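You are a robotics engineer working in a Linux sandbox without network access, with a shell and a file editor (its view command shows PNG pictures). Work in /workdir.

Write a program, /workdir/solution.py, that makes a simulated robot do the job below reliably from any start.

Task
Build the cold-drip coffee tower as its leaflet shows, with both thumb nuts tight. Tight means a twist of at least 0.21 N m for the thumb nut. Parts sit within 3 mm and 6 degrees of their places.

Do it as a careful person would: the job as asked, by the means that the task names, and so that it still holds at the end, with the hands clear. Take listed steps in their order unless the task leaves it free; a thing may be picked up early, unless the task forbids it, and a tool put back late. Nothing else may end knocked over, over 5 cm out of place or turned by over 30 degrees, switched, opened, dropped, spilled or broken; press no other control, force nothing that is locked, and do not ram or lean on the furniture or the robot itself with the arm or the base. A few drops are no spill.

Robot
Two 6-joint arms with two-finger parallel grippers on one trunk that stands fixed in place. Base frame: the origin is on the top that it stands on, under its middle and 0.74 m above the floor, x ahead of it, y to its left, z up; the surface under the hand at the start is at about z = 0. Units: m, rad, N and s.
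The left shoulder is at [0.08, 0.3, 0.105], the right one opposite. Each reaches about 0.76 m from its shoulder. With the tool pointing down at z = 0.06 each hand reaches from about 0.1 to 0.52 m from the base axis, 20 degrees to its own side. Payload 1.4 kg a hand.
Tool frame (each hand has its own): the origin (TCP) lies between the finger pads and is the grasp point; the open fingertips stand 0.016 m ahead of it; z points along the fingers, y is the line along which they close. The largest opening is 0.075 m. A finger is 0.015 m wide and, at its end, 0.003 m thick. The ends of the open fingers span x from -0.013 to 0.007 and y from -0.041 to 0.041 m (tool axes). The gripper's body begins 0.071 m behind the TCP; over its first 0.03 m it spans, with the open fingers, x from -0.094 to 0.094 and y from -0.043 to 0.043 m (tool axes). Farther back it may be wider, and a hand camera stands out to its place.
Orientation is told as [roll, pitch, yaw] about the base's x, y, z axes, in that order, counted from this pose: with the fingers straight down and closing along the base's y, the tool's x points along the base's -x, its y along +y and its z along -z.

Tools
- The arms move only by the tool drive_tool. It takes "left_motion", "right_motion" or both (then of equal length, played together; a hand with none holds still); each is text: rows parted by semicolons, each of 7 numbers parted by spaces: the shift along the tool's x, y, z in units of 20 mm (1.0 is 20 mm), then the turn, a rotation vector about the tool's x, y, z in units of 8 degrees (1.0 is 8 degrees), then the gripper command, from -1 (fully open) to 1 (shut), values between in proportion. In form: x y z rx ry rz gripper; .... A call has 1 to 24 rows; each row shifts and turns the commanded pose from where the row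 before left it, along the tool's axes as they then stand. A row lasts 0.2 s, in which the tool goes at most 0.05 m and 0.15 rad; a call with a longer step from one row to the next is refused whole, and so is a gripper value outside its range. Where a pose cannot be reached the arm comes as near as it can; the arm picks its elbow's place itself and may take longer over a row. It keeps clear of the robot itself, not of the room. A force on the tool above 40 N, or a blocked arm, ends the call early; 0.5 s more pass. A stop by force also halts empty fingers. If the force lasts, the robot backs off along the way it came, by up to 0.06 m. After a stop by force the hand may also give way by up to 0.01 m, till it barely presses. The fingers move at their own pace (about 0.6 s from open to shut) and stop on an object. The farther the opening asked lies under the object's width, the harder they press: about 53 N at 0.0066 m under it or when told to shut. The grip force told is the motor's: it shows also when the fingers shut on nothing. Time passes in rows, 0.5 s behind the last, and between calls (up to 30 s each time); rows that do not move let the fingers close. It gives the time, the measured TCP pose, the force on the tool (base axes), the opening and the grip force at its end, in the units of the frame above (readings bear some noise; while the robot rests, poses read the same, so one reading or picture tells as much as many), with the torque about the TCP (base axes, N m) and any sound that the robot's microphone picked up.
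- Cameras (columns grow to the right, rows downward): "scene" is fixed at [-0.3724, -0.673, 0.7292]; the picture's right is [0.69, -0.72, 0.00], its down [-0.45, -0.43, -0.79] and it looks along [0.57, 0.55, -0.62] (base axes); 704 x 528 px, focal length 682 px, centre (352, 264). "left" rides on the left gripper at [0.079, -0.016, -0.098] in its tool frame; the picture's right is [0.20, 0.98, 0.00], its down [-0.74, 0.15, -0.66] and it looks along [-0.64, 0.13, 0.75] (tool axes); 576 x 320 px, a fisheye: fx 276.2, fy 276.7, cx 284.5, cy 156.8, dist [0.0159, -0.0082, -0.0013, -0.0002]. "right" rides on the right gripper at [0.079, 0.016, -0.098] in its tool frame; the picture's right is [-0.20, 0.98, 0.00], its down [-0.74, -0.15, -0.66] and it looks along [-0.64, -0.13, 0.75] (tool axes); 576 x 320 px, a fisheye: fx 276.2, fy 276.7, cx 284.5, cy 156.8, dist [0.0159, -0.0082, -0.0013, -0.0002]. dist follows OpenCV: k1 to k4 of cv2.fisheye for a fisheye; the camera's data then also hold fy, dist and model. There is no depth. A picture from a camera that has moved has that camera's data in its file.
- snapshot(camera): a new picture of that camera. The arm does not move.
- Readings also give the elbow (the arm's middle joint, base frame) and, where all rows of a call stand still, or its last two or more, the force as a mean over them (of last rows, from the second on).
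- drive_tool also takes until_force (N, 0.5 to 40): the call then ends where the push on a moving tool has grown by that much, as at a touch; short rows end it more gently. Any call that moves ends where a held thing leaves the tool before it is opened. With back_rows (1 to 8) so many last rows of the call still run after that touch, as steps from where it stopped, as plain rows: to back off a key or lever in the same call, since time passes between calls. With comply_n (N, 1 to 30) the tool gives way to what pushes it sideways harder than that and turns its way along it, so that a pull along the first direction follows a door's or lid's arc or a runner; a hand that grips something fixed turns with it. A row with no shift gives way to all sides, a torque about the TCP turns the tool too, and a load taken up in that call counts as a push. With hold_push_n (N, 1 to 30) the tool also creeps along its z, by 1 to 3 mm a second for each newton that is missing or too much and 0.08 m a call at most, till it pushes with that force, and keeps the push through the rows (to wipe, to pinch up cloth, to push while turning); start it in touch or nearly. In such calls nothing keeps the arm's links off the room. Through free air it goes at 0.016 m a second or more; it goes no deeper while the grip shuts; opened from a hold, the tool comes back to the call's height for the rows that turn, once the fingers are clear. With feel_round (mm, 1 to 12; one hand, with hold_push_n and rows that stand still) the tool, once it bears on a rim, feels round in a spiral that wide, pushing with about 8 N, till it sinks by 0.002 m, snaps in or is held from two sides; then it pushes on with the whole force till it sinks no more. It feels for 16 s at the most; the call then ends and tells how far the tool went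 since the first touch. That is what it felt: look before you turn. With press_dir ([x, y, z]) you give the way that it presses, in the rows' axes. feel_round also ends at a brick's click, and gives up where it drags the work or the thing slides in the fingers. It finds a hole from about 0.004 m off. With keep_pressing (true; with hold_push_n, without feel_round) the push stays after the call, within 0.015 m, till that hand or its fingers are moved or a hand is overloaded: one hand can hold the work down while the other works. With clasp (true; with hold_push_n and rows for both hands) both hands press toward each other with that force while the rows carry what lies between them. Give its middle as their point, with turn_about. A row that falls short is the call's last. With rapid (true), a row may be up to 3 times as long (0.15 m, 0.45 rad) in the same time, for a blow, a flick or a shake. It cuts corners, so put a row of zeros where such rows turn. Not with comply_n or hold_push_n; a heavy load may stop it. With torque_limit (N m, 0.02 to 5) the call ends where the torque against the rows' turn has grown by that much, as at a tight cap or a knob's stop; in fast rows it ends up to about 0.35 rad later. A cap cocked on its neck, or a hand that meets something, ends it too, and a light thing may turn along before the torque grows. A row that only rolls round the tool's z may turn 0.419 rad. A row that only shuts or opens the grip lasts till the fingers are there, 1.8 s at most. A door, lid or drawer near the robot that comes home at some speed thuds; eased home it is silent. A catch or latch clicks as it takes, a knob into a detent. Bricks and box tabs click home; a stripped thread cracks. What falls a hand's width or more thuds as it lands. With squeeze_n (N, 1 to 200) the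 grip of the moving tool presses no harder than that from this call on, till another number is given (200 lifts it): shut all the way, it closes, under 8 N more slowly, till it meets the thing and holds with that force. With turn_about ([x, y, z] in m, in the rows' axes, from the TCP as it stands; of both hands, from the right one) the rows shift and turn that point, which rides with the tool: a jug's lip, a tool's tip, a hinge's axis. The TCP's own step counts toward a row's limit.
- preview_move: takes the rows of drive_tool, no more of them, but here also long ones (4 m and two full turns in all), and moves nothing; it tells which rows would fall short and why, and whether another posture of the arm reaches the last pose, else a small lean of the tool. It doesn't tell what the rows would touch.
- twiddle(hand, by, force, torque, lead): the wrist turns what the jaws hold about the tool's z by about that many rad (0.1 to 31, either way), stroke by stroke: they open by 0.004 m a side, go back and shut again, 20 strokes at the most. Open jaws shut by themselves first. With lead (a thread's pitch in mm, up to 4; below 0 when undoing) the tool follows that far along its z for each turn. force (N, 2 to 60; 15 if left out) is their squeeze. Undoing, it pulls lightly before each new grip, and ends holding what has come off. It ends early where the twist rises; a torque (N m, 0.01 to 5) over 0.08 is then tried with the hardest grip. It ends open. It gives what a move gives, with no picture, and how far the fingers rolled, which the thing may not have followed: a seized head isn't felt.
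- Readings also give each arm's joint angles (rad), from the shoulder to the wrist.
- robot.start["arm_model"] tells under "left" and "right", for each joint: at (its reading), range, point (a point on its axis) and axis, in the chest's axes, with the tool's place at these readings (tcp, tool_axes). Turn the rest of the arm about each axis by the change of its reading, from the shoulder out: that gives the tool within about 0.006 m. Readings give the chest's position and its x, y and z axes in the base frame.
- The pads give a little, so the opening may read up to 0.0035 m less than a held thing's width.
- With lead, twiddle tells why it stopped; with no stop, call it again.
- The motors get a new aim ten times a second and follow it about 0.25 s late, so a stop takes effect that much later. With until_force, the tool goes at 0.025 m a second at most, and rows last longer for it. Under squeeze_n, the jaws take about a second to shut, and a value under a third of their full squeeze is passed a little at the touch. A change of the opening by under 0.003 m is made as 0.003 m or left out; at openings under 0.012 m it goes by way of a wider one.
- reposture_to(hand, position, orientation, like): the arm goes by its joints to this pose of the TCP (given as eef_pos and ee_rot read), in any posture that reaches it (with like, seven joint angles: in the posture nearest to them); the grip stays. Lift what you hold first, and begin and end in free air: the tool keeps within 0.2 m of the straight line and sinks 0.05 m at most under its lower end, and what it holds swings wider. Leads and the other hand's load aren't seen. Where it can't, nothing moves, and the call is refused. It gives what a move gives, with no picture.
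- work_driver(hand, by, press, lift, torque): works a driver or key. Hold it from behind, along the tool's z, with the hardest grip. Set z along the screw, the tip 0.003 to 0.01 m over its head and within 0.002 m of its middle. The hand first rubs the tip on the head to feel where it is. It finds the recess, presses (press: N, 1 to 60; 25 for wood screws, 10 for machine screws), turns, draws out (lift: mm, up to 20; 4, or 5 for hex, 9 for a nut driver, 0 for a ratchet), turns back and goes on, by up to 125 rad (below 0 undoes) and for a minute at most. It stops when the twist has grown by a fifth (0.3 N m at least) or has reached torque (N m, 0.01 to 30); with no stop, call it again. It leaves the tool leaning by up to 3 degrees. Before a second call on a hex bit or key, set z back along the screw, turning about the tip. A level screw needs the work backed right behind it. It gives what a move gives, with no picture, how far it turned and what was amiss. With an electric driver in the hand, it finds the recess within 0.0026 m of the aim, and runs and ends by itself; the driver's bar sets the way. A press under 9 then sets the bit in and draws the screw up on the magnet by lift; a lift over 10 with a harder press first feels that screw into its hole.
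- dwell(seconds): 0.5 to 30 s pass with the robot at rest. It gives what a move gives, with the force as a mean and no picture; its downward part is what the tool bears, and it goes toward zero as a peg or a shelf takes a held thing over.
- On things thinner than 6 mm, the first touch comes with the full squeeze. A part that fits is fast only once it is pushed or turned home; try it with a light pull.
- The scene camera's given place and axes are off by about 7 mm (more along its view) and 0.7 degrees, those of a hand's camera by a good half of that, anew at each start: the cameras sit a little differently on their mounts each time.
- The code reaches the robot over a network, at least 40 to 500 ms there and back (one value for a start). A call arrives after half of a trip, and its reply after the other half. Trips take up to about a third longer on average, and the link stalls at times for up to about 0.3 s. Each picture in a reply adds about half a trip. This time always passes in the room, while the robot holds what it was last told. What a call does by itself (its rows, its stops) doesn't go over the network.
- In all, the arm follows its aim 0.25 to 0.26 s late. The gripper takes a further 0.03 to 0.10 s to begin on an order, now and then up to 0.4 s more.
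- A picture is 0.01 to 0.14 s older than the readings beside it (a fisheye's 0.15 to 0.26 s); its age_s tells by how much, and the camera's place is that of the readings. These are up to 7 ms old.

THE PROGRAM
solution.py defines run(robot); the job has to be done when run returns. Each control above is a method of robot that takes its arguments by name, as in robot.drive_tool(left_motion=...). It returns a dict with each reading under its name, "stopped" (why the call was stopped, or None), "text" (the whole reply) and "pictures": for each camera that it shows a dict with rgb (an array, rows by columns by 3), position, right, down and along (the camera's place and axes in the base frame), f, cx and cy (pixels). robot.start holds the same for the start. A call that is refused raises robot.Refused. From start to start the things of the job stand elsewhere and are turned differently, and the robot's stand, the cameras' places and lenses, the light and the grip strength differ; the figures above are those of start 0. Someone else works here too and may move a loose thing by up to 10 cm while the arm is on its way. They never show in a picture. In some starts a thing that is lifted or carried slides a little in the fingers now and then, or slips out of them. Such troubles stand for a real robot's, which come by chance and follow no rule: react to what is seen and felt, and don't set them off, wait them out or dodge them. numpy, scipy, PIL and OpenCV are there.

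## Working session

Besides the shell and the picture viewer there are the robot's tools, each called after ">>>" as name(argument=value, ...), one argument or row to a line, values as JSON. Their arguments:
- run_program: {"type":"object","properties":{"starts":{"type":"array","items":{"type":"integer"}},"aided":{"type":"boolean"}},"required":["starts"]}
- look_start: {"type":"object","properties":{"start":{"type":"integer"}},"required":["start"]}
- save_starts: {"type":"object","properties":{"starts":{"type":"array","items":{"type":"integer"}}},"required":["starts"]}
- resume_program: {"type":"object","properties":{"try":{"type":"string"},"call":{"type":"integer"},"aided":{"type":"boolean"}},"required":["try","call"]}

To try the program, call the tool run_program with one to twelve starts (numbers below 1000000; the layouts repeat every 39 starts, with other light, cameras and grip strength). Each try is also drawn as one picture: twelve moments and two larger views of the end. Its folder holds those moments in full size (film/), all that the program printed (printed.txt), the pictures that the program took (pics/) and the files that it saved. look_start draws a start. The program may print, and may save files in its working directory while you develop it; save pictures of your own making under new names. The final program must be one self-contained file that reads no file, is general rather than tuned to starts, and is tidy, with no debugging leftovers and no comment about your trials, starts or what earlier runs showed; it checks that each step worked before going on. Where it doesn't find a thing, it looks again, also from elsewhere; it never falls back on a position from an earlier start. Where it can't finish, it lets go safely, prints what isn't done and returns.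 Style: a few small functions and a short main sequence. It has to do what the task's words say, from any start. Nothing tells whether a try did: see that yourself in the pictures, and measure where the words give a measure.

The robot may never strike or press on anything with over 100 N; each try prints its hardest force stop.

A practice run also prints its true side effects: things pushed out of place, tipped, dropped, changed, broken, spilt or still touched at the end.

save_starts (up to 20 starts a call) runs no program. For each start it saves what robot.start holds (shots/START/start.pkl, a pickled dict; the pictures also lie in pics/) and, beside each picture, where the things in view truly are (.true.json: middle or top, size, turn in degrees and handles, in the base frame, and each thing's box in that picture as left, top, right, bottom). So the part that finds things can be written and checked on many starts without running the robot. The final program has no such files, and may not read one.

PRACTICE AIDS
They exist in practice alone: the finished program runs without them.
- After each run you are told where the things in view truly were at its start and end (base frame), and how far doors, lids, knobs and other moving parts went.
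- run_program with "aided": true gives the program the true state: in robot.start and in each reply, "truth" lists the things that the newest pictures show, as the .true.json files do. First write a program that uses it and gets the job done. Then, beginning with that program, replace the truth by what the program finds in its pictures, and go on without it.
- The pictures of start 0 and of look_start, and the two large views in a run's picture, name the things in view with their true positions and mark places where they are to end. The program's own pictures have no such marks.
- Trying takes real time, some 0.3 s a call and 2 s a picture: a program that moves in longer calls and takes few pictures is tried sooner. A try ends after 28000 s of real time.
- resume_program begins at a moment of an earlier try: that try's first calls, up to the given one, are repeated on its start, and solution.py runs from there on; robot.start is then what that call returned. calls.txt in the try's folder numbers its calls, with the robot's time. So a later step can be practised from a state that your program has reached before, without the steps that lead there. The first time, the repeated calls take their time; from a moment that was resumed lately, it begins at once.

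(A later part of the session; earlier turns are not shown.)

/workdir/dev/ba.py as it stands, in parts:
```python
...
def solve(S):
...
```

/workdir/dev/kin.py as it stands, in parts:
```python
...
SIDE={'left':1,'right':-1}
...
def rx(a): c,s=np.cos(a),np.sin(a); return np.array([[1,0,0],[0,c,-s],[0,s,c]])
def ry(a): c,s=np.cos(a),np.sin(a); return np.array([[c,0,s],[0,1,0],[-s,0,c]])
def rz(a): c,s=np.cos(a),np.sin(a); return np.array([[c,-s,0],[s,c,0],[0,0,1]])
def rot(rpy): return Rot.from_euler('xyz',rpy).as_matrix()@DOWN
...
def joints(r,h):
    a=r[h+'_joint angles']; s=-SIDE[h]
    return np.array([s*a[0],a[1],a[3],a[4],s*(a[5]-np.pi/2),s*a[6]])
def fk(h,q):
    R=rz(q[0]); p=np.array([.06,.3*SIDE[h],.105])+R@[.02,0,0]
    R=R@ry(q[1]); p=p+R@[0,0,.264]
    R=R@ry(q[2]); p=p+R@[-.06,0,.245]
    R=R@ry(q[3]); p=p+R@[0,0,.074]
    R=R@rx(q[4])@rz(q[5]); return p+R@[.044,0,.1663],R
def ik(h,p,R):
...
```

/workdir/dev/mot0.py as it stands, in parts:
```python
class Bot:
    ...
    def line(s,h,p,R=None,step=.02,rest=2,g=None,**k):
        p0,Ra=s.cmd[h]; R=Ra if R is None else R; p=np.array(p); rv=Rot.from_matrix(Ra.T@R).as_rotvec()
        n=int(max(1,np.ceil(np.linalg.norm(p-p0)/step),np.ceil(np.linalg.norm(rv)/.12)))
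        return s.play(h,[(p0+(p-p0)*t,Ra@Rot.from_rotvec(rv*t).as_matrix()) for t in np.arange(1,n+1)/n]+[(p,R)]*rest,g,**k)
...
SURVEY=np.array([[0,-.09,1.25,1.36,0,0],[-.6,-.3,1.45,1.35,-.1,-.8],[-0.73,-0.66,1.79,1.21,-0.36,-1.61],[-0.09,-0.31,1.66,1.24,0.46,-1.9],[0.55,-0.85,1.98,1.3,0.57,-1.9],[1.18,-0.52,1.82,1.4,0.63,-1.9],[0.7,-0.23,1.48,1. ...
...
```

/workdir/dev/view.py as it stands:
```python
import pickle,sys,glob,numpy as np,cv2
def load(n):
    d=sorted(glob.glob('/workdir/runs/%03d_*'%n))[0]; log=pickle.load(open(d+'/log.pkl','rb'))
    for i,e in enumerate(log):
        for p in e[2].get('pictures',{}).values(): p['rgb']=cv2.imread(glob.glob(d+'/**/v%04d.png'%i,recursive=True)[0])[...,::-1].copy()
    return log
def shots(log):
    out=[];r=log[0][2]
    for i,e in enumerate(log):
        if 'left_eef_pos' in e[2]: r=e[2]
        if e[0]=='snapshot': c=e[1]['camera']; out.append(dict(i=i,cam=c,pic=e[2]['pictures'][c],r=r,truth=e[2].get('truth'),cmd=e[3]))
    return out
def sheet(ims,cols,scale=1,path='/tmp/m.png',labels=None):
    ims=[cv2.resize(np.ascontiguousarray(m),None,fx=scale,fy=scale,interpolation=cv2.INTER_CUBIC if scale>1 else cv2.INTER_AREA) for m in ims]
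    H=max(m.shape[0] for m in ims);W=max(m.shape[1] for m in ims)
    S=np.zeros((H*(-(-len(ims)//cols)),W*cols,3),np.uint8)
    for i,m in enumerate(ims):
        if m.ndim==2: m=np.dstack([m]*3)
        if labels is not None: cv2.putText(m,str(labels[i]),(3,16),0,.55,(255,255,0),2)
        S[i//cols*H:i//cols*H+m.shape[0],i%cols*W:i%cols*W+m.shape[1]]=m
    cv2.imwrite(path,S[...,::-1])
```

View /tmp/m.png

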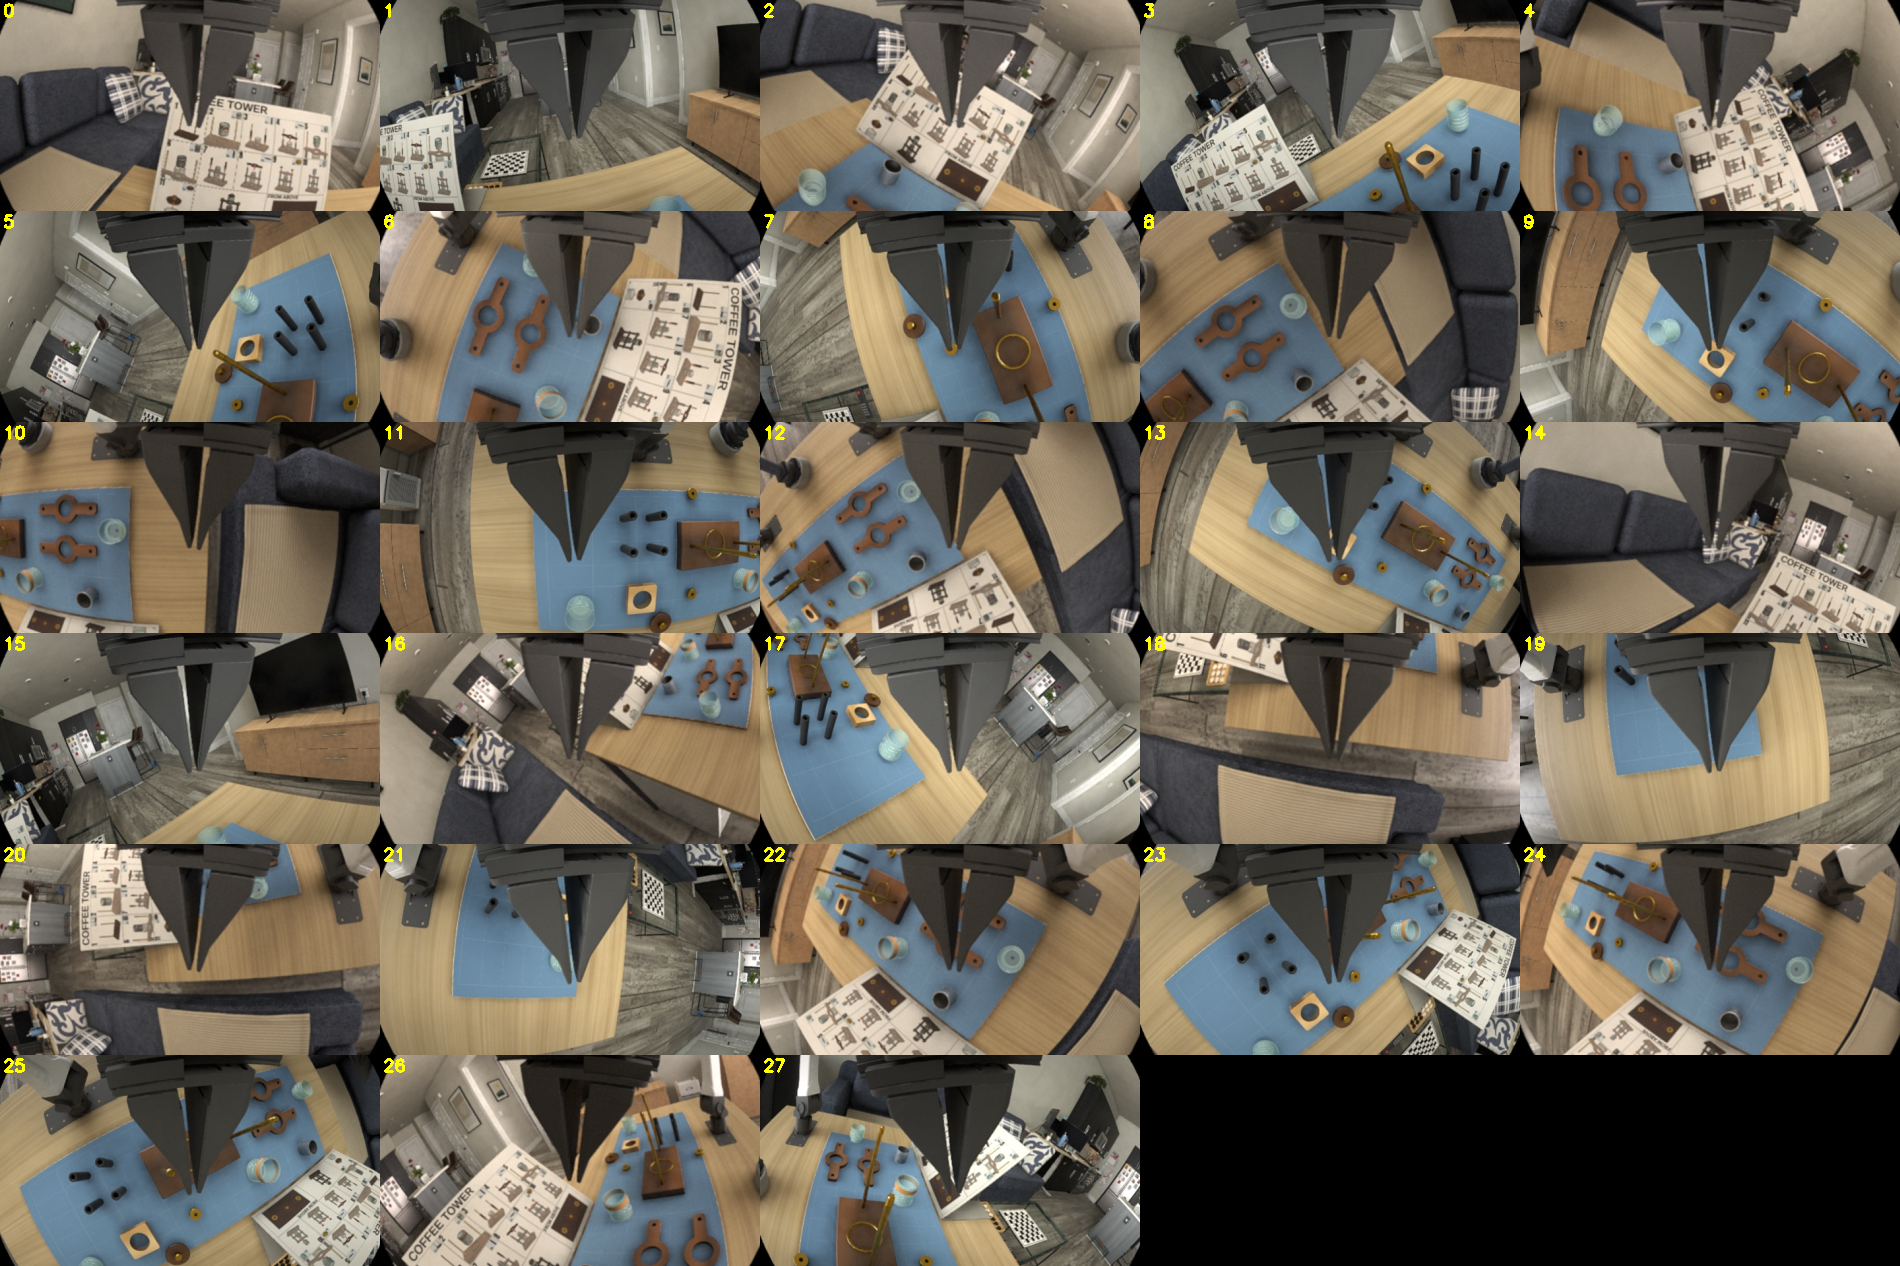

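View /tmp/m2.png

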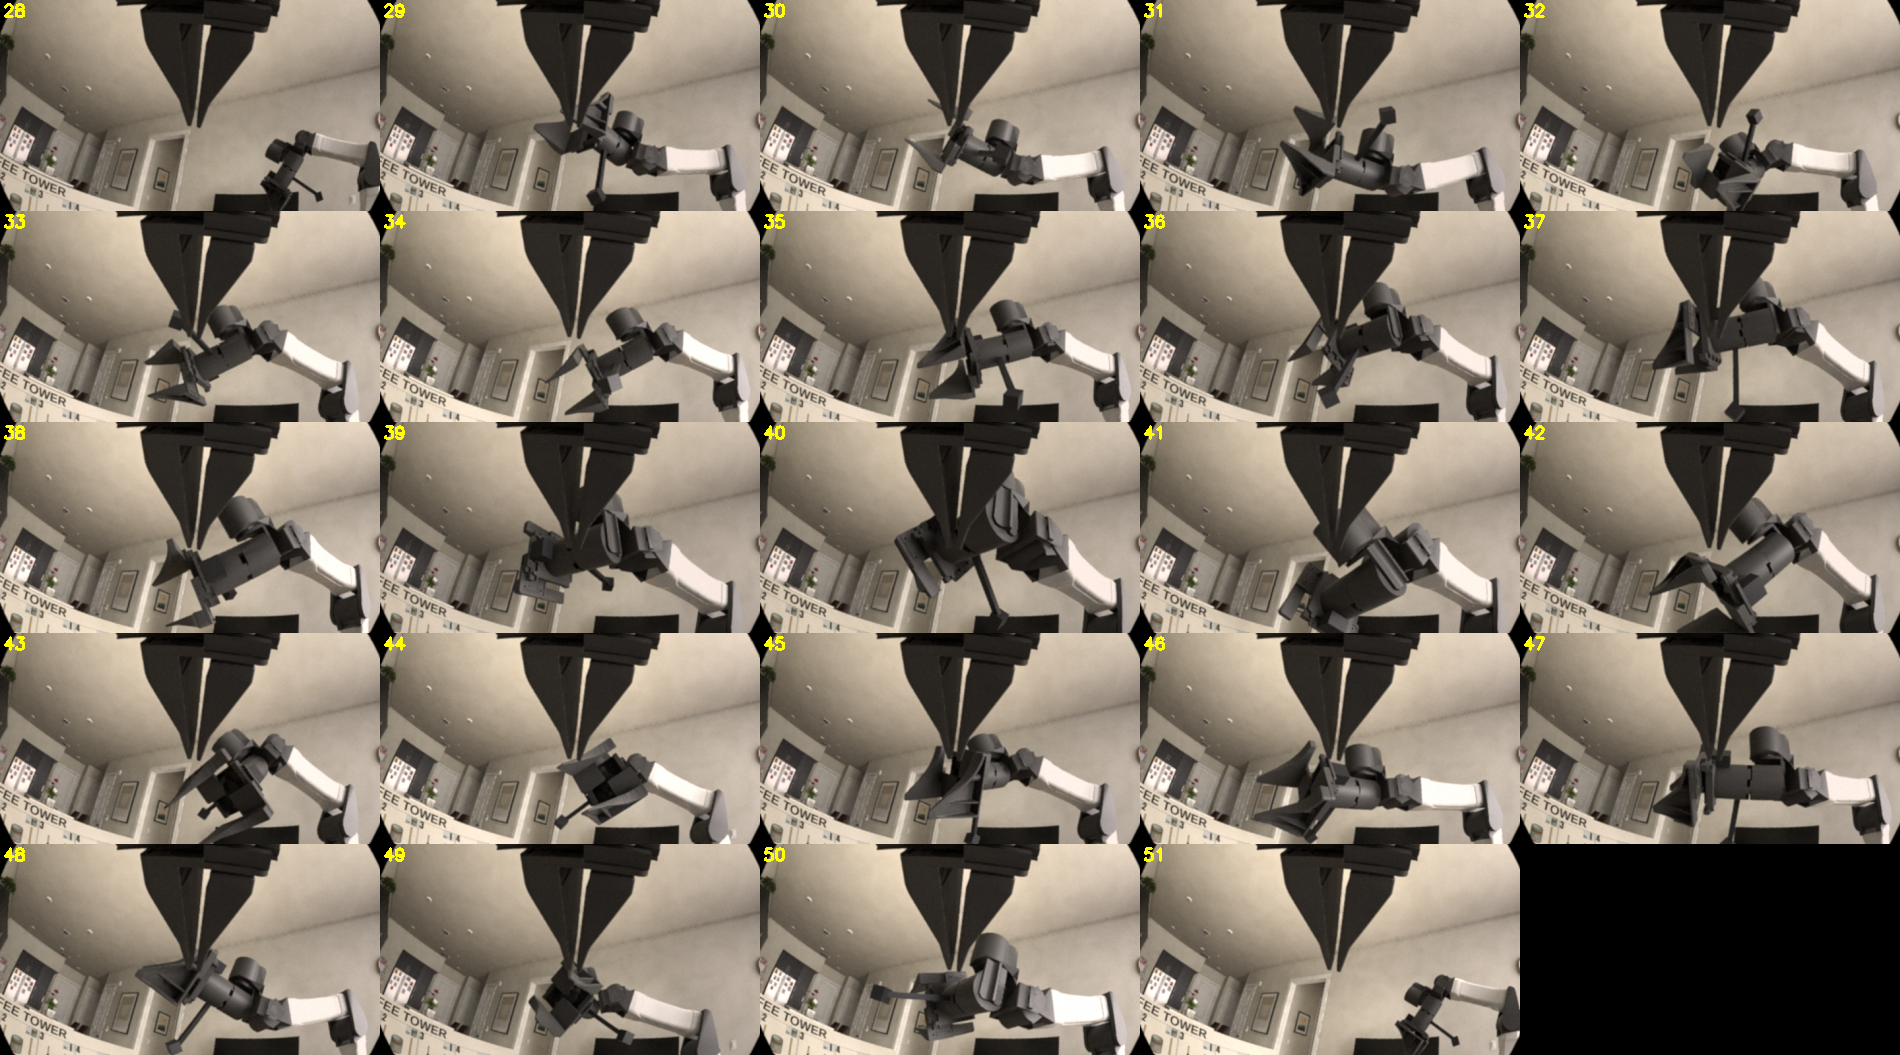

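```bash
cd /workdir; cat > dev/cal0.py <<'E'
def rays(pic,uv):
    x=(uv[:,0]-pic['cx'])/pic['f']; y=(uv[:,1]-pic['cy'])/pic['fy']
    rd=np.hypot(x,y)+1e-12; k=pic['dist']; t=rd.copy()
    for _ in range(8): t=rd/(1+k[0]*t**2+k[1]*t**4+k[2]*t**6+k[3]*t**8)
    return np.c_[x/rd*np.sin(t),y/rd*np.sin(t),np.cos(t)]
def proj(pic,X):
    r=np.hypot(X[:,0],X[:,1])+1e-12; t=np.arctan2(r,X[:,2]); k=pic['dist']; d=t*(1+k[0]*t**2+k[1]*t**4+k[2]*t**6+k[3]*t**8)/r
    return np.c_[X[:,0]*d*pic['f']+pic['cx'],X[:,1]*d*pic['fy']+pic['cy']]
def grav(h,q):
    def z(q): p,T=fk(h,q); return (p+T@[-.04,0,-.1])[2]
    z0=z(q); return np.array([-(z(q+np.eye(6)[k]*1e-4)-z0)/1e-4 for k in range(6)])
def view_of(h,pic,r,cmd):
    q=joints(r,h); p,R=np.array(r[h+'_eef_pos']),rot(r[h+'_ee_rot'])
    return dict(h=h,pic=pic,q=q,lag=np.tanh((q-ik(h,*cmd))/.004),g=grav(h,q),mp=R.T@(pic['position']-p),mR=R.T@np.c_[pic['right'],pic['down'],pic['along']])
SIG=np.r_[.02,.02,.03,.04,.04,.04, [.003]*6, 1e-5,.03,.03,.06,.1,.3, [.003]*3,[.005]*3]
def true_q(x,v): return v['q']+x[:6]+x[6:12]*v['lag']+x[12:18]*v['g']
def cam_of(x,v,M,n=0):
    p,R=fk(v['h'],true_q(x,v)+n); return p+R@(M[0]+x[18:21]),R@M[1]@Rot.from_rotvec(x[21:24]).as_matrix()
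def matches(V):
    sift=cv2.SIFT_create(1200,contrastThreshold=.012,enable_precise_upscale=True); F=[]
    for v in V:
        m=np.full((320,576),255,np.uint8); poly=np.array([[150,320],[150,275],[195,262],[285,105],[300,105],[380,262],[420,275],[420,320]])
        if v['h']=='right': poly[:,0]=570-poly[:,0]
        cv2.fillPoly(m,[poly],0); m=cv2.erode(m,np.ones((15,15))); m[:,:30]=0; m[:,-35:]=0
        k,d=sift.detectAndCompute(cv2.cvtColor(v['pic']['rgb'],cv2.COLOR_RGB2GRAY),m)
        F.append((rays(v['pic'],np.array([q.pt for q in k])),np.sqrt(d/d.sum(1)[:,None])))
    out=[]
    for i in range(len(V)):
        for j in range(i):
            D=2-2*F[i][1]@F[j][1].T; b=D.argmin(1); two=np.partition(D,1,axis=1)[:,:2]
            a=np.where((two[:,0]<.55*two[:,1])&(D.argmin(0)[b]==np.arange(len(b))))[0]
            if len(a)>=8: out.append(np.c_[np.full(len(a),i),np.full(len(a),j),F[i][0][a],F[j][0][b[a]]])
    return np.vstack(out)
def calibrate(V,m=None,SIG=SIG,noise=.001):
    import scipy.sparse as sp
    if m is None: m=matches(V)
    I,J=m[:,0].astype(int),m[:,1].astype(int); N=len(V); K=len(SIG)
    M={h:(np.mean([v['mp'] for v in V if v['h']==h],0),Rot.from_matrix([v['mR'] for v in V if v['h']==h]).mean().as_matrix()) for h in SIDE}
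    sig=np.r_[SIG,SIG,np.full(6*N,noise)]; x=np.zeros(len(sig))
    idx=[np.r_[np.arange(K)+K*(v['h']=='right'),2*K+6*i+np.arange(6)] for i,v in enumerate(V)]
    def cam(i,y): return cam_of(y[:K],V[i],M[V[i]['h']],y[K:])
    for it in range(22):
        P=[cam(i,x[idx[i]]) for i in range(N)]; C=np.array([p[0] for p in P]); R=np.array([p[1] for p in P])
        if it%7==0:
            G=np.zeros((N,6,len(x)))
            for i in range(N):
                for n,k in enumerate(idx[i]):
                    y=x[idx[i]].copy(); y[n]+=1e-5; c,T=cam(i,y); S=T@R[i].T; G[i,:,k]=np.r_[c-C[i],S[2,1],S[0,2],S[1,0]]/1e-5
            G=G.reshape(6*N,-1)
        a=np.einsum('nij,nj->ni',R[I],m[:,2:5]); b=np.einsum('nij,nj->ni',R[J],m[:,5:]); t=C[J]-C[I]
        n=np.cross(a,b); ta,tb=np.cross(t,a),np.cross(b,t); s=np.sqrt((ta**2).sum(1)+(tb**2).sum(1)); e=(t*n).sum(1)/s
        dt=n-(e/s)[:,None]*(np.cross(a,ta)+np.cross(tb,b))
        Jc=np.c_[-dt,np.cross(a,tb),dt,np.cross(b,ta)]/s[:,None]
        sc=max(.0015,.05*.75**it); w=1/(1+(e/sc)**2)/sc
        A=sp.csr_matrix(((Jc*w[:,None]).ravel(),np.c_[I[:,None]*6+np.arange(6),J[:,None]*6+np.arange(6)].ravel(),np.arange(len(e)+1)*12),shape=(len(e),6*N))
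        H=G.T@(A.T@A).toarray()@G+np.diag(sig**-2); x-=np.linalg.solve(H,G.T@(A.T@(e*w))+x/sig**2)
    return dict(left=x[:K],right=x[K:2*K],M=M,noise=x[2*K:].reshape(-1,6),inl=(np.abs(e)<.003).sum(),n=len(e),sd=np.sqrt(np.diag(np.linalg.inv(H))),med=np.median(np.abs(e)))
E
cat > /tmp/t.py <<'E'
import sys; sys.path.insert(0,'/workdir/dev')
from view import *; from kin import *
exec(open('dev/cal0.py').read()); np.set_printoptions(precision=1,suppress=True,linewidth=170)
S=shots(load(7)); V=[view_of(s['cam'],s['pic'],s['r'],s['cmd'][s['cam']]) for s in S[:28]]
t=time.time(); m=matches(V); print(time.time()-t,np.bincount(m[:,:2].astype(int).ravel()))
c=calibrate(V,m); print(time.time()-t,c['inl'],c['n'],c['med']*276)
for k,h in enumerate(SIDE): print(h,c[h]*1e3,'\n sd',c['sd'][k*24:k*24+24]*1e3)
print(c['noise'].std(0)*1e3)
pickle.dump(c,open('/tmp/c7.pkl','wb'))
ims=[]
for i in [8,9,11,22,23,25]:
    v=V[i]; C,R=cam_of(c[v['h']],v,c['M'][v['h']]); im=cv2.resize(v['pic']['rgb'],None,fx=2,fy=2,interpolation=cv2.INTER_CUBIC)
    for t in S[0]['truth'] or []:
        if 'board' in t['name'] or 'leaf' in t['name']: continue
        a=np.linspace(0,2*np.pi,24); Y=rz(np.radians(t['yaw']))
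        for z in ([.03] if 'base' in t['name'] else t['foot_top_z']):
            P=np.c_[np.cos(a),np.sin(a),0*a]*t['size'][1]/2
            if 'base' in t['name']: P=np.array([[x,y,0] for x in (-.1,.1) for y in (-.055,.055)]+[[x,0,.199] for x in(-.075,.075)])@Y.T
            for u in proj(v['pic'],(P+[*t['centre'][:2],z]-C)@R): cv2.circle(im,tuple((u*2+.5).round().astype(int).tolist()),1,(255,0,0),-1)
    ims.append(im[:520,100:1050])
sheet(ims,2)
print([ (i,len(s['truth'])) for i,s in enumerate(S[:5])])
E
sed -i "s/S\[0\]\['truth'\] or \[\]/load(7)[0][2]['truth']/" /tmp/t.py; python3 /tmp/t.py
```

```text
3.954164981842041 [2245 1547 1991 1963 2241  944 1863 1169 1004  852  304  283 1198  796 1742 1205  614  908  233  772 1150 1163 1892 1608 1114 1579 2104  996]
4.636514663696289 14247 17740 0.16781992014711983
left [-7.   7.6 -3.5  0.6 15.1 28.4  0.4  0.6  1.3  0.8  1.6  1.3 -0.  30.1  8.  21.1 31.9 13.4  3.5  2.2  1.7 -1.5  2.8  1.8] 
 sd [  1.1   2.2   7.8   3.8   0.6   4.9   0.4   0.6   0.5   0.6   0.3   0.4   0.    7.7  22.7  27.1  18.5 191.3   0.2   0.6   0.3   0.5   3.2   3.7]
right [ -7.4   4.8  -7.6  36.3  10.8  -1.8   1.9   0.2  -0.2   0.2   0.6   1.2   0.   47.5   9.8  36.3 111.2 102.5  -7.8  -1.4   3.2  -3.6   5.8   5.2] 
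 sd [  1.2   2.3   8.4   4.1   0.7   5.    0.4   0.7   0.5   0.6   0.3   0.4   0.    8.8  24.2  30.4  18.9 207.    0.2   0.6   0.5   0.6   3.2   3.7]
[1.2 0.9 0.7 0.7 1.  0.8]
[(0, 16), (1, 16), (2, 16), (3, 16), (4, 16)]
```

View /tmp/m.png

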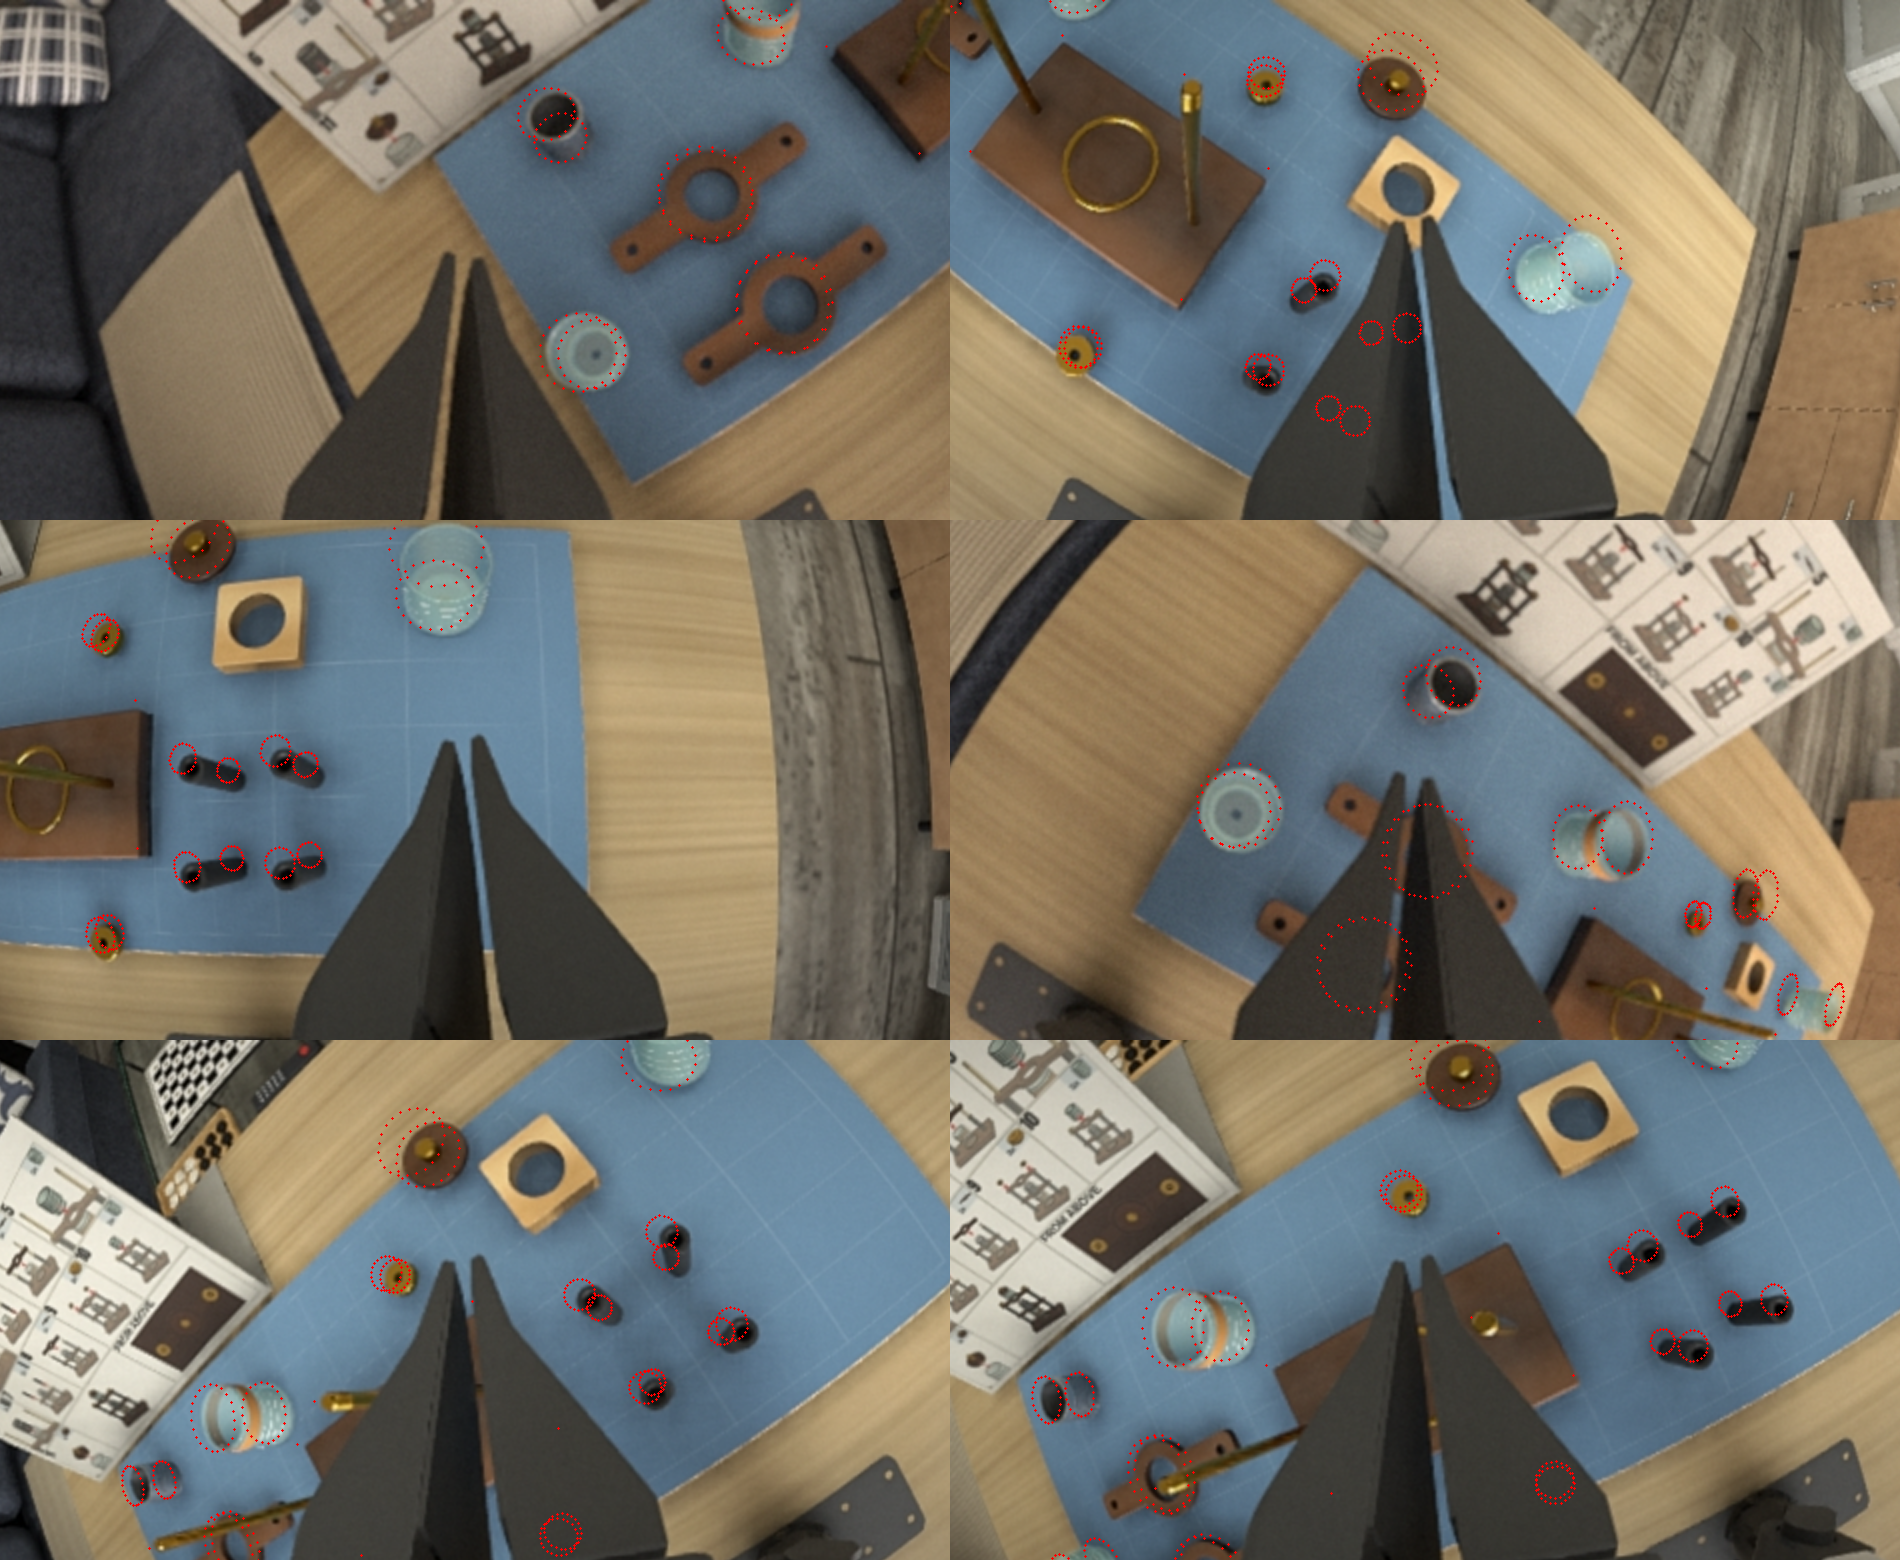

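```bash
cd /workdir; cat > /tmp/t.py <<'E'
import sys; sys.path.insert(0,'/workdir/dev')
from view import *; from kin import *
exec(open('dev/cal0.py').read()); np.set_printoptions(precision=1,suppress=True,linewidth=170)
S=shots(load(7)); V=[view_of(s['cam'],s['pic'],s['r'],s['cmd'][s['cam']]) for s in S[:28]]
m=matches(V)
def fk2(h,q,e):
    E=lambda i:Rot.from_rotvec(e[i:i+3]).as_matrix()
    R=E(3)@rz(q[0]); p=np.array([.06,.3*SIDE[h],.105])+e[:3]+R@([.02,0,0]+e[6:9])
    R=R@E(18)@ry(q[1]); p=p+R@([0,0,.264]+e[9:12])
    R=R@E(21)@ry(q[2]); p=p+R@([-.06,0,.245]+e[12:15])
    R=R@E(24)@ry(q[3]); p=p+R@([0,0,.074]+e[15:18])
    R=R@E(27)@rx(q[4])@E(30)@rz(q[5]); return p+R@[.044,0,.1663],R
def cam_of(x,v,M,n=0):
    p,R=fk2(v['h'],true_q(x,v)+n,x[24:]); return p+R@(M[0]+x[18:21]),R@M[1]@Rot.from_rotvec(x[21:24]).as_matrix()
z=1e-6
for name,e in dict(none=[z]*33,basepos=[.004]*3+[z]*30,basetilt=[z]*3+[.01]*3+[z]*27,links=[z]*6+[.002]*12+[z]*15,twist=[z]*18+[.005]*15,all=[.004]*3+[.01]*3+[.002]*12+[.005]*15).items():
    sg=np.r_[SIG,e]; c=calibrate(V,m,sg); K=len(sg)
    print(name,c['inl'],round(c['med']*276,4),'noise',c['noise'].std(0)*1e3,'chi',((c['noise']/.001)**2).sum().round(),sum(((c[h]/sg)**2).sum() for h in SIDE).round())
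    for h in SIDE: print('   ',c[h][:6]*1e3,c[h][18:24]*1e3,c[h][24:][np.array(e)>z]*1e3)
def rescale(u,k,dx=0,dy=0):
    P=V[0]['pic']; return rays(dict(P,f=P['f']*k,fy=P['fy']*k,cx=P['cx']+dx,cy=P['cy']+dy),proj(P,u))
sg=np.r_[SIG,[z]*33]
for side in (0,1):
  for k,dx,dy in [(.996,0,0),(1.004,0,0),(1,1,0),(1,-1,0),(1,0,1),(1,0,-1)]:
    mm=m.copy()
    for col,sl in((0,slice(2,5)),(1,slice(5,8))):
        s=mm[:,col]%2==side; mm[s,sl]=rescale(mm[s,sl],k,dx,dy)
    c=calibrate(V,mm,sg); print(side,k,dx,dy,c['inl'],round(c['med']*276,4),'chi',((c['noise']/.001)**2).sum().round(),c['left'][0].round(4),c['right'][0].round(4))
E
python3 /tmp/t.py
```

```text
none 14247 0.1678 noise [1.2 0.9 0.7 0.7 1.  0.8] chi 132.0 23.0
    [-7.   7.6 -3.5  0.6 15.1 28.4] [ 3.5  2.2  1.7 -1.5  2.8  1.8] []
    [-7.4  4.8 -7.6 36.3 10.8 -1.8] [-7.8 -1.4  3.2 -3.6  5.8  5.2] []
basepos 14247 0.1674 noise [1.2 0.9 0.7 0.6 1.  0.8] chi 130.0 24.0
    [-6.   4.6  4.5 -4.9 15.  28.7] [ 3.5  2.2  1.7 -1.7  2.8  1.8] [-0.6 -0.4  1.9]
    [ -6.7   8.8 -20.9  46.7  10.8  -1.5] [-8.  -1.4  2.8 -3.4  5.9  5.2] [ 0.6  0.4 -1.9]
basetilt 14257 0.1663 noise [1.1 0.9 0.7 0.6 1.  0.7] chi 124.0 25.0
    [-6.4  6.   3.1 -3.9 14.8 28.7] [ 3.6  2.1  1.9 -1.3  2.8  1.8] [-5.4 -8.3 -1.6]
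    [ -6.6   6.4 -17.4  43.6  10.6  -1.6] [-7.9 -1.4  2.6 -4.1  5.9  5.2] [-5.1 -4.9 -1.6]
links 14254 0.1659 noise [1.1 0.8 0.6 0.6 0.9 0.8] chi 114.0 25.0
    [-10.5   3.9   7.6  -6.7  14.8  27.8] [ 3.9  2.1  1.9 -1.6  2.5  1.6] [-0.1  0.1 -0.1  0.   0.1  0.5  0.1  0.1  0.3 -0.9  0.1 -1.2]
    [-9.3 17.  -1.6 25.2 11.3 -0.5] [-7.6 -1.3  1.9 -3.1  5.9  5.3] [-1.2 -0.1  0.1  0.7 -0.1  2.3  0.1 -0.1 -1.6  1.9 -0.1 -0.2]
twist 14254 0.1666 noise [1.  0.9 0.7 0.6 0.8 0.7] chi 102.0 30.0
    [-9.4  6.  -2.6 -2.8 16.2 27.6] [ 3.6  2.2  1.5 -0.9  2.8  1.8] [-4.4  0.4 -0.4  1.5 -0.1 -4.2 -0.7 -0.   5.1  0.3  3.2 -4.2  0.3 -0.2  0.4]
    [-6.3  5.8 -9.  40.1  8.4 -2.1] [-7.7 -1.3  3.1 -3.5  5.8  5.1] [-0.1  0.4 -0.   1.7 -0.2  0.4 -1.4  0.6 -5.3  0.1 -5.3  4.   0.1  2.2 -0. ]
all 14254 0.1653 noise [0.9 0.8 0.6 0.5 0.8 0.6] chi 87.0 31.0
    [-7.3  5.1  6.9 -7.4 14.8 27.9] [ 3.8  2.1  1.8 -0.7  2.8  1.8] [-0.7 -0.3 -0.2 -0.1 -7.9 -1.8 -0.6 -0.1 -0.1  0.1 -0.1  0.4  0.2 -0.1  0.1 -0.8 -0.1 -1.  -5.9  0.3 -0.4  1.5  0.2 -4.  -0.9 -0.1  5.4  0.2  0.3 -3.6  0.2  0.6  0.4]
    [-4.9 15.9 -1.7 24.8  8.7 -0.4] [-7.7 -1.4  1.9 -3.4  5.7  5.2] [ 0.7  0.3  0.2 -1.  -5.2 -1.2 -1.2 -0.2  0.1  0.6 -0.2  2.1  0.1 -0.2 -1.7  2.1 -0.2 -0.2 -2.   1.  -0.3  2.  -0.   1.  -0.9  0.4 -2.9  0.1 -0.6  3.2  0.1  1.5 -0. ]
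0 0.996 0 0 14227 0.1685 chi 144.0 -0.005 -0.0064
0 1.004 0 0 14238 0.1718 chi 147.0 -0.0095 -0.009
0 1 1 0 14254 0.1677 chi 134.0 -0.0073 -0.0077
0 1 -1 0 14247 0.1682 chi 130.0 -0.0068 -0.0071
0 1 0 1 14251 0.1682 chi 137.0 -0.0075 -0.0075
0 1 0 -1 14244 0.1677 chi 129.0 -0.0066 -0.0073
1 0.996 0 0 14227 0.1716 chi 148.0 -0.0096 -0.0092
1 1.004 0 0 14257 0.1691 chi 141.0 -0.0049 -0.0057
1 1 1 0 14245 0.1684 chi 133.0 -0.0075 -0.008
1 1 -1 0 14241 0.167 chi 131.0 -0.0065 -0.0068
1 1 0 1 14236 0.1681 chi 126.0 -0.0068 -0.0072
1 1 0 -1 14252 0.1682 chi 140.0 -0.0073 -0.0076
```

```bash
cd /workdir
cat > dev/carve.py <<'E'
import sys; sys.path.insert(0,'/workdir/dev')
from view import *; from kin import *
exec(open('dev/cal0.py').read()); np.set_printoptions(precision=1,suppress=True,linewidth=170)
from scipy.optimize import minimize
from scipy.ndimage import map_coordinates
S=shots(load(7))[28:]; c=pickle.load(open('/tmp/c7.pkl','rb'))
G=np.array([cv2.cvtColor(s['pic']['rgb'],cv2.COLOR_RGB2GRAY).astype(np.float32) for s in S]); G/=G[:,200:300,60:140].mean((1,2))[:,None,None]
bg=np.percentile(G,92,axis=0); free=((G>.66*bg)&(bg>.55)).astype(np.float32)
T=[]
for s in S:
    v=view_of('left',s['pic'],s['r'],s['cmd']['left']); C,R=cam_of(c['left'],v,c['M']['left'])
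    w=view_of('right',s['pic'],s['r'],s['cmd']['right']); p,Rt=fk('right',true_q(c['right'],w)); T.append((C,R,p,Rt))
def count(P,x,I=range(1,23)):
    n=np.zeros(len(P))
    for i in I:
        C,R,p,Rt=T[i]; uv=proj(S[i]['pic'],(P@Rt.T+p+x[:3]*1e-3-C)@R); n+=map_coordinates(free[i],uv.T[::-1],order=1)
    return n
g=lambda s:np.stack(np.meshgrid(np.arange(-.12,.12,s),np.arange(-.11,.11,s),np.arange(-.2,.03,s),indexing='ij'),-1)
P=g(.004).reshape(-1,3); P=P[count(P,np.zeros(3))<6]; P=P[P[:,2]>-.14]
o=minimize(lambda x:-np.exp(-count(P,x)).sum(),np.zeros(3),method='Powell',options=dict(xtol=.2,ftol=1e-3)); print(o.x)
P=g(.002); n=count(P.reshape(-1,3),o.x).reshape(P.shape[:3]); occ=n<1.2
pickle.dump((P[occ],T,o.x),open('/tmp/carve.pkl','wb'))
def show(a,xs,ys):
    im=cv2.resize((255-np.clip(a*12+70*(a>0),0,255)).astype(np.uint8),None,fx=5,fy=5,interpolation=cv2.INTER_NEAREST); im=np.dstack([im]*3).copy()
    for v in range(-200,201,20):
        u=int((v/1e3-xs)/.002*5+2); w=int((v/1e3-ys)/.002*5+2)
        cv2.line(im,(u,0),(u,999),(255,120,120),1); cv2.line(im,(0,w),(999,w),(255,120,120),1); cv2.putText(im,str(v),(u+2,12),0,.4,(0,0,255)); cv2.putText(im,str(v),(2,w-2),0,.4,(0,0,255))
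    return im
zs=P[0,0,:,2]
sheet([show(occ.sum(1).T,-.12,-.2),show(occ.sum(0).T,-.11,-.2)]+[show(occ[:,:,(zs>a)&(zs<b)].sum(2).T,-.12,-.11) for a,b in[(-.021,.03),(-.051,-.021),(-.075,-.051),(-.1,-.075)]],3,labels=['x-z','y-z','x-y z>-21','-51..-21','-75..-51','-100..-75'])
E
python3 dev/carve.py
```

```text
[ 137.4 -218.9   96.7]
```

View /tmp/m.png

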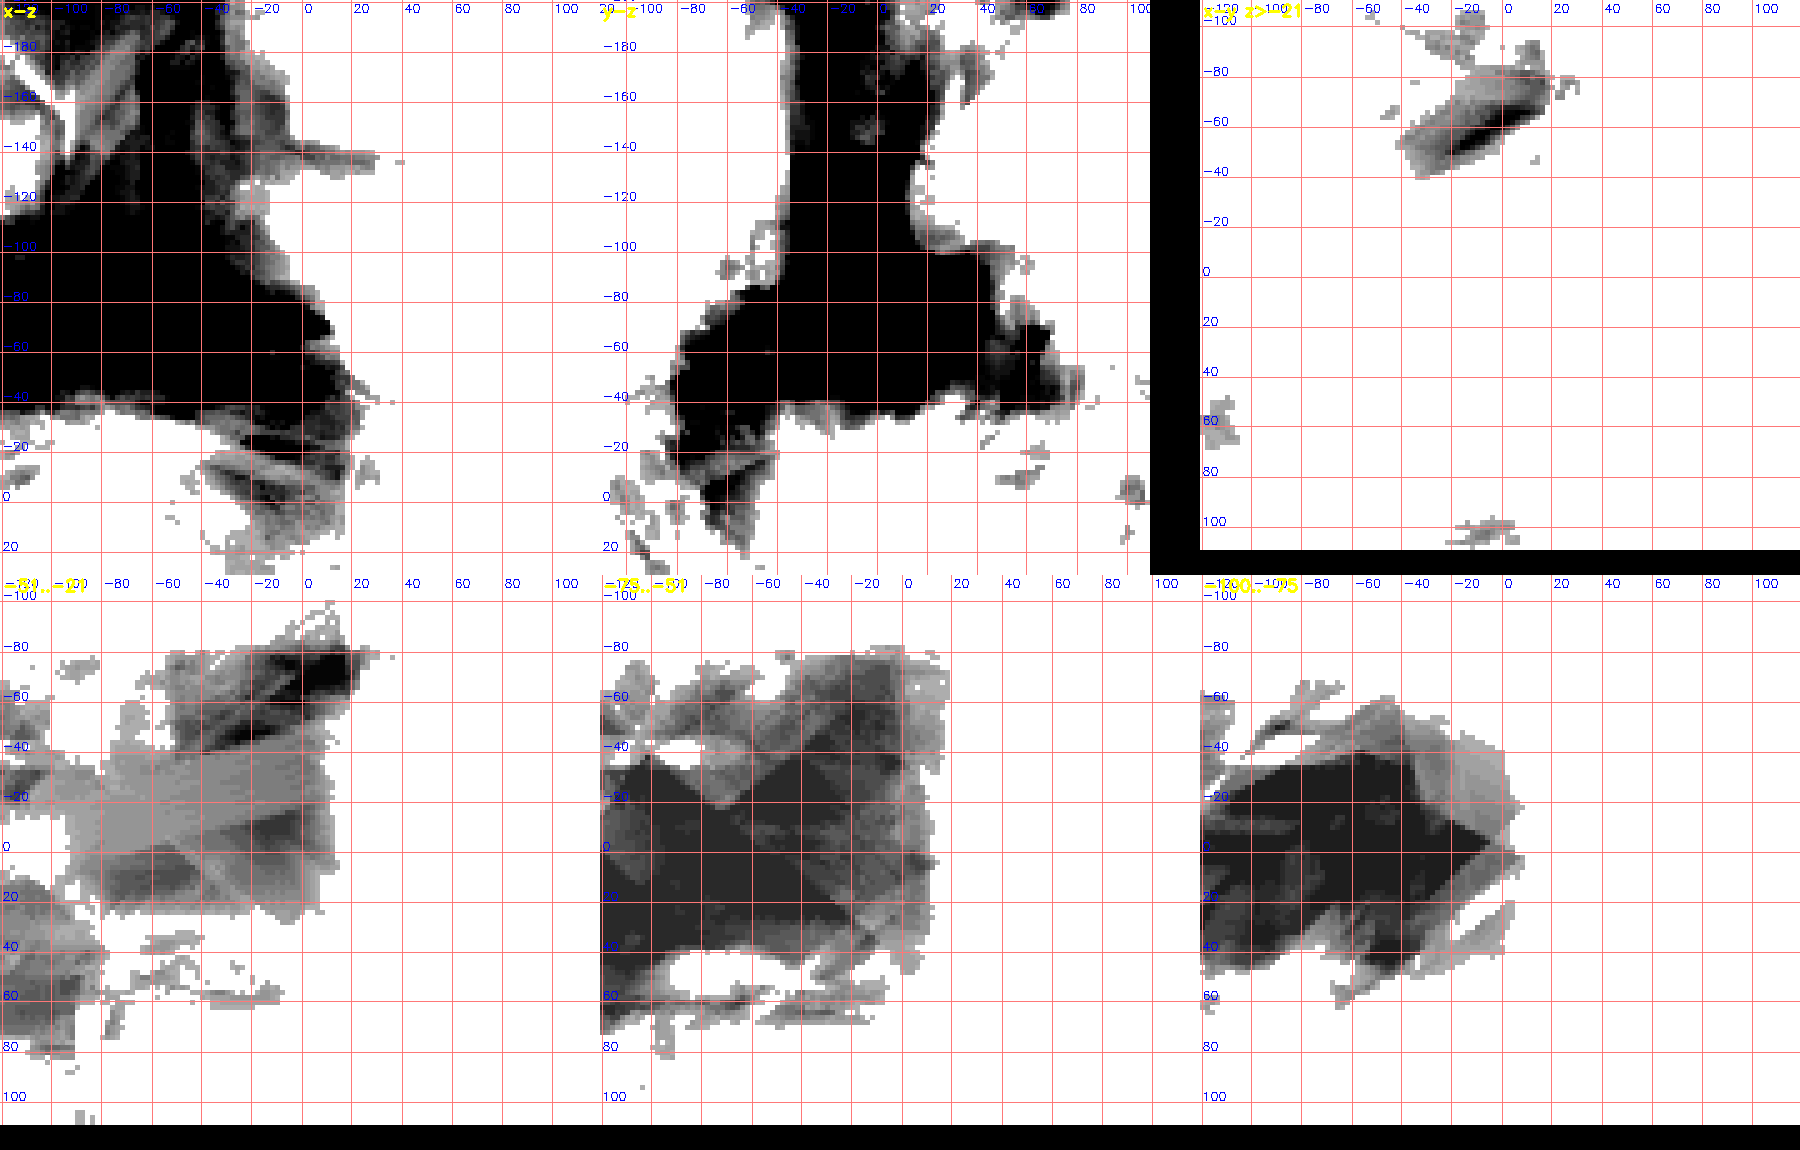

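```bash
cd /workdir; sed -i "s/method='Powell',options=dict(xtol=.2,ftol=1e-3))/method='Powell',bounds=[(-12,12)]*3,options=dict(xtol=.2,ftol=1e-3))/" dev/carve.py; python3 dev/carve.py
```

```text
[  8.2 -11.6   7.7]
```

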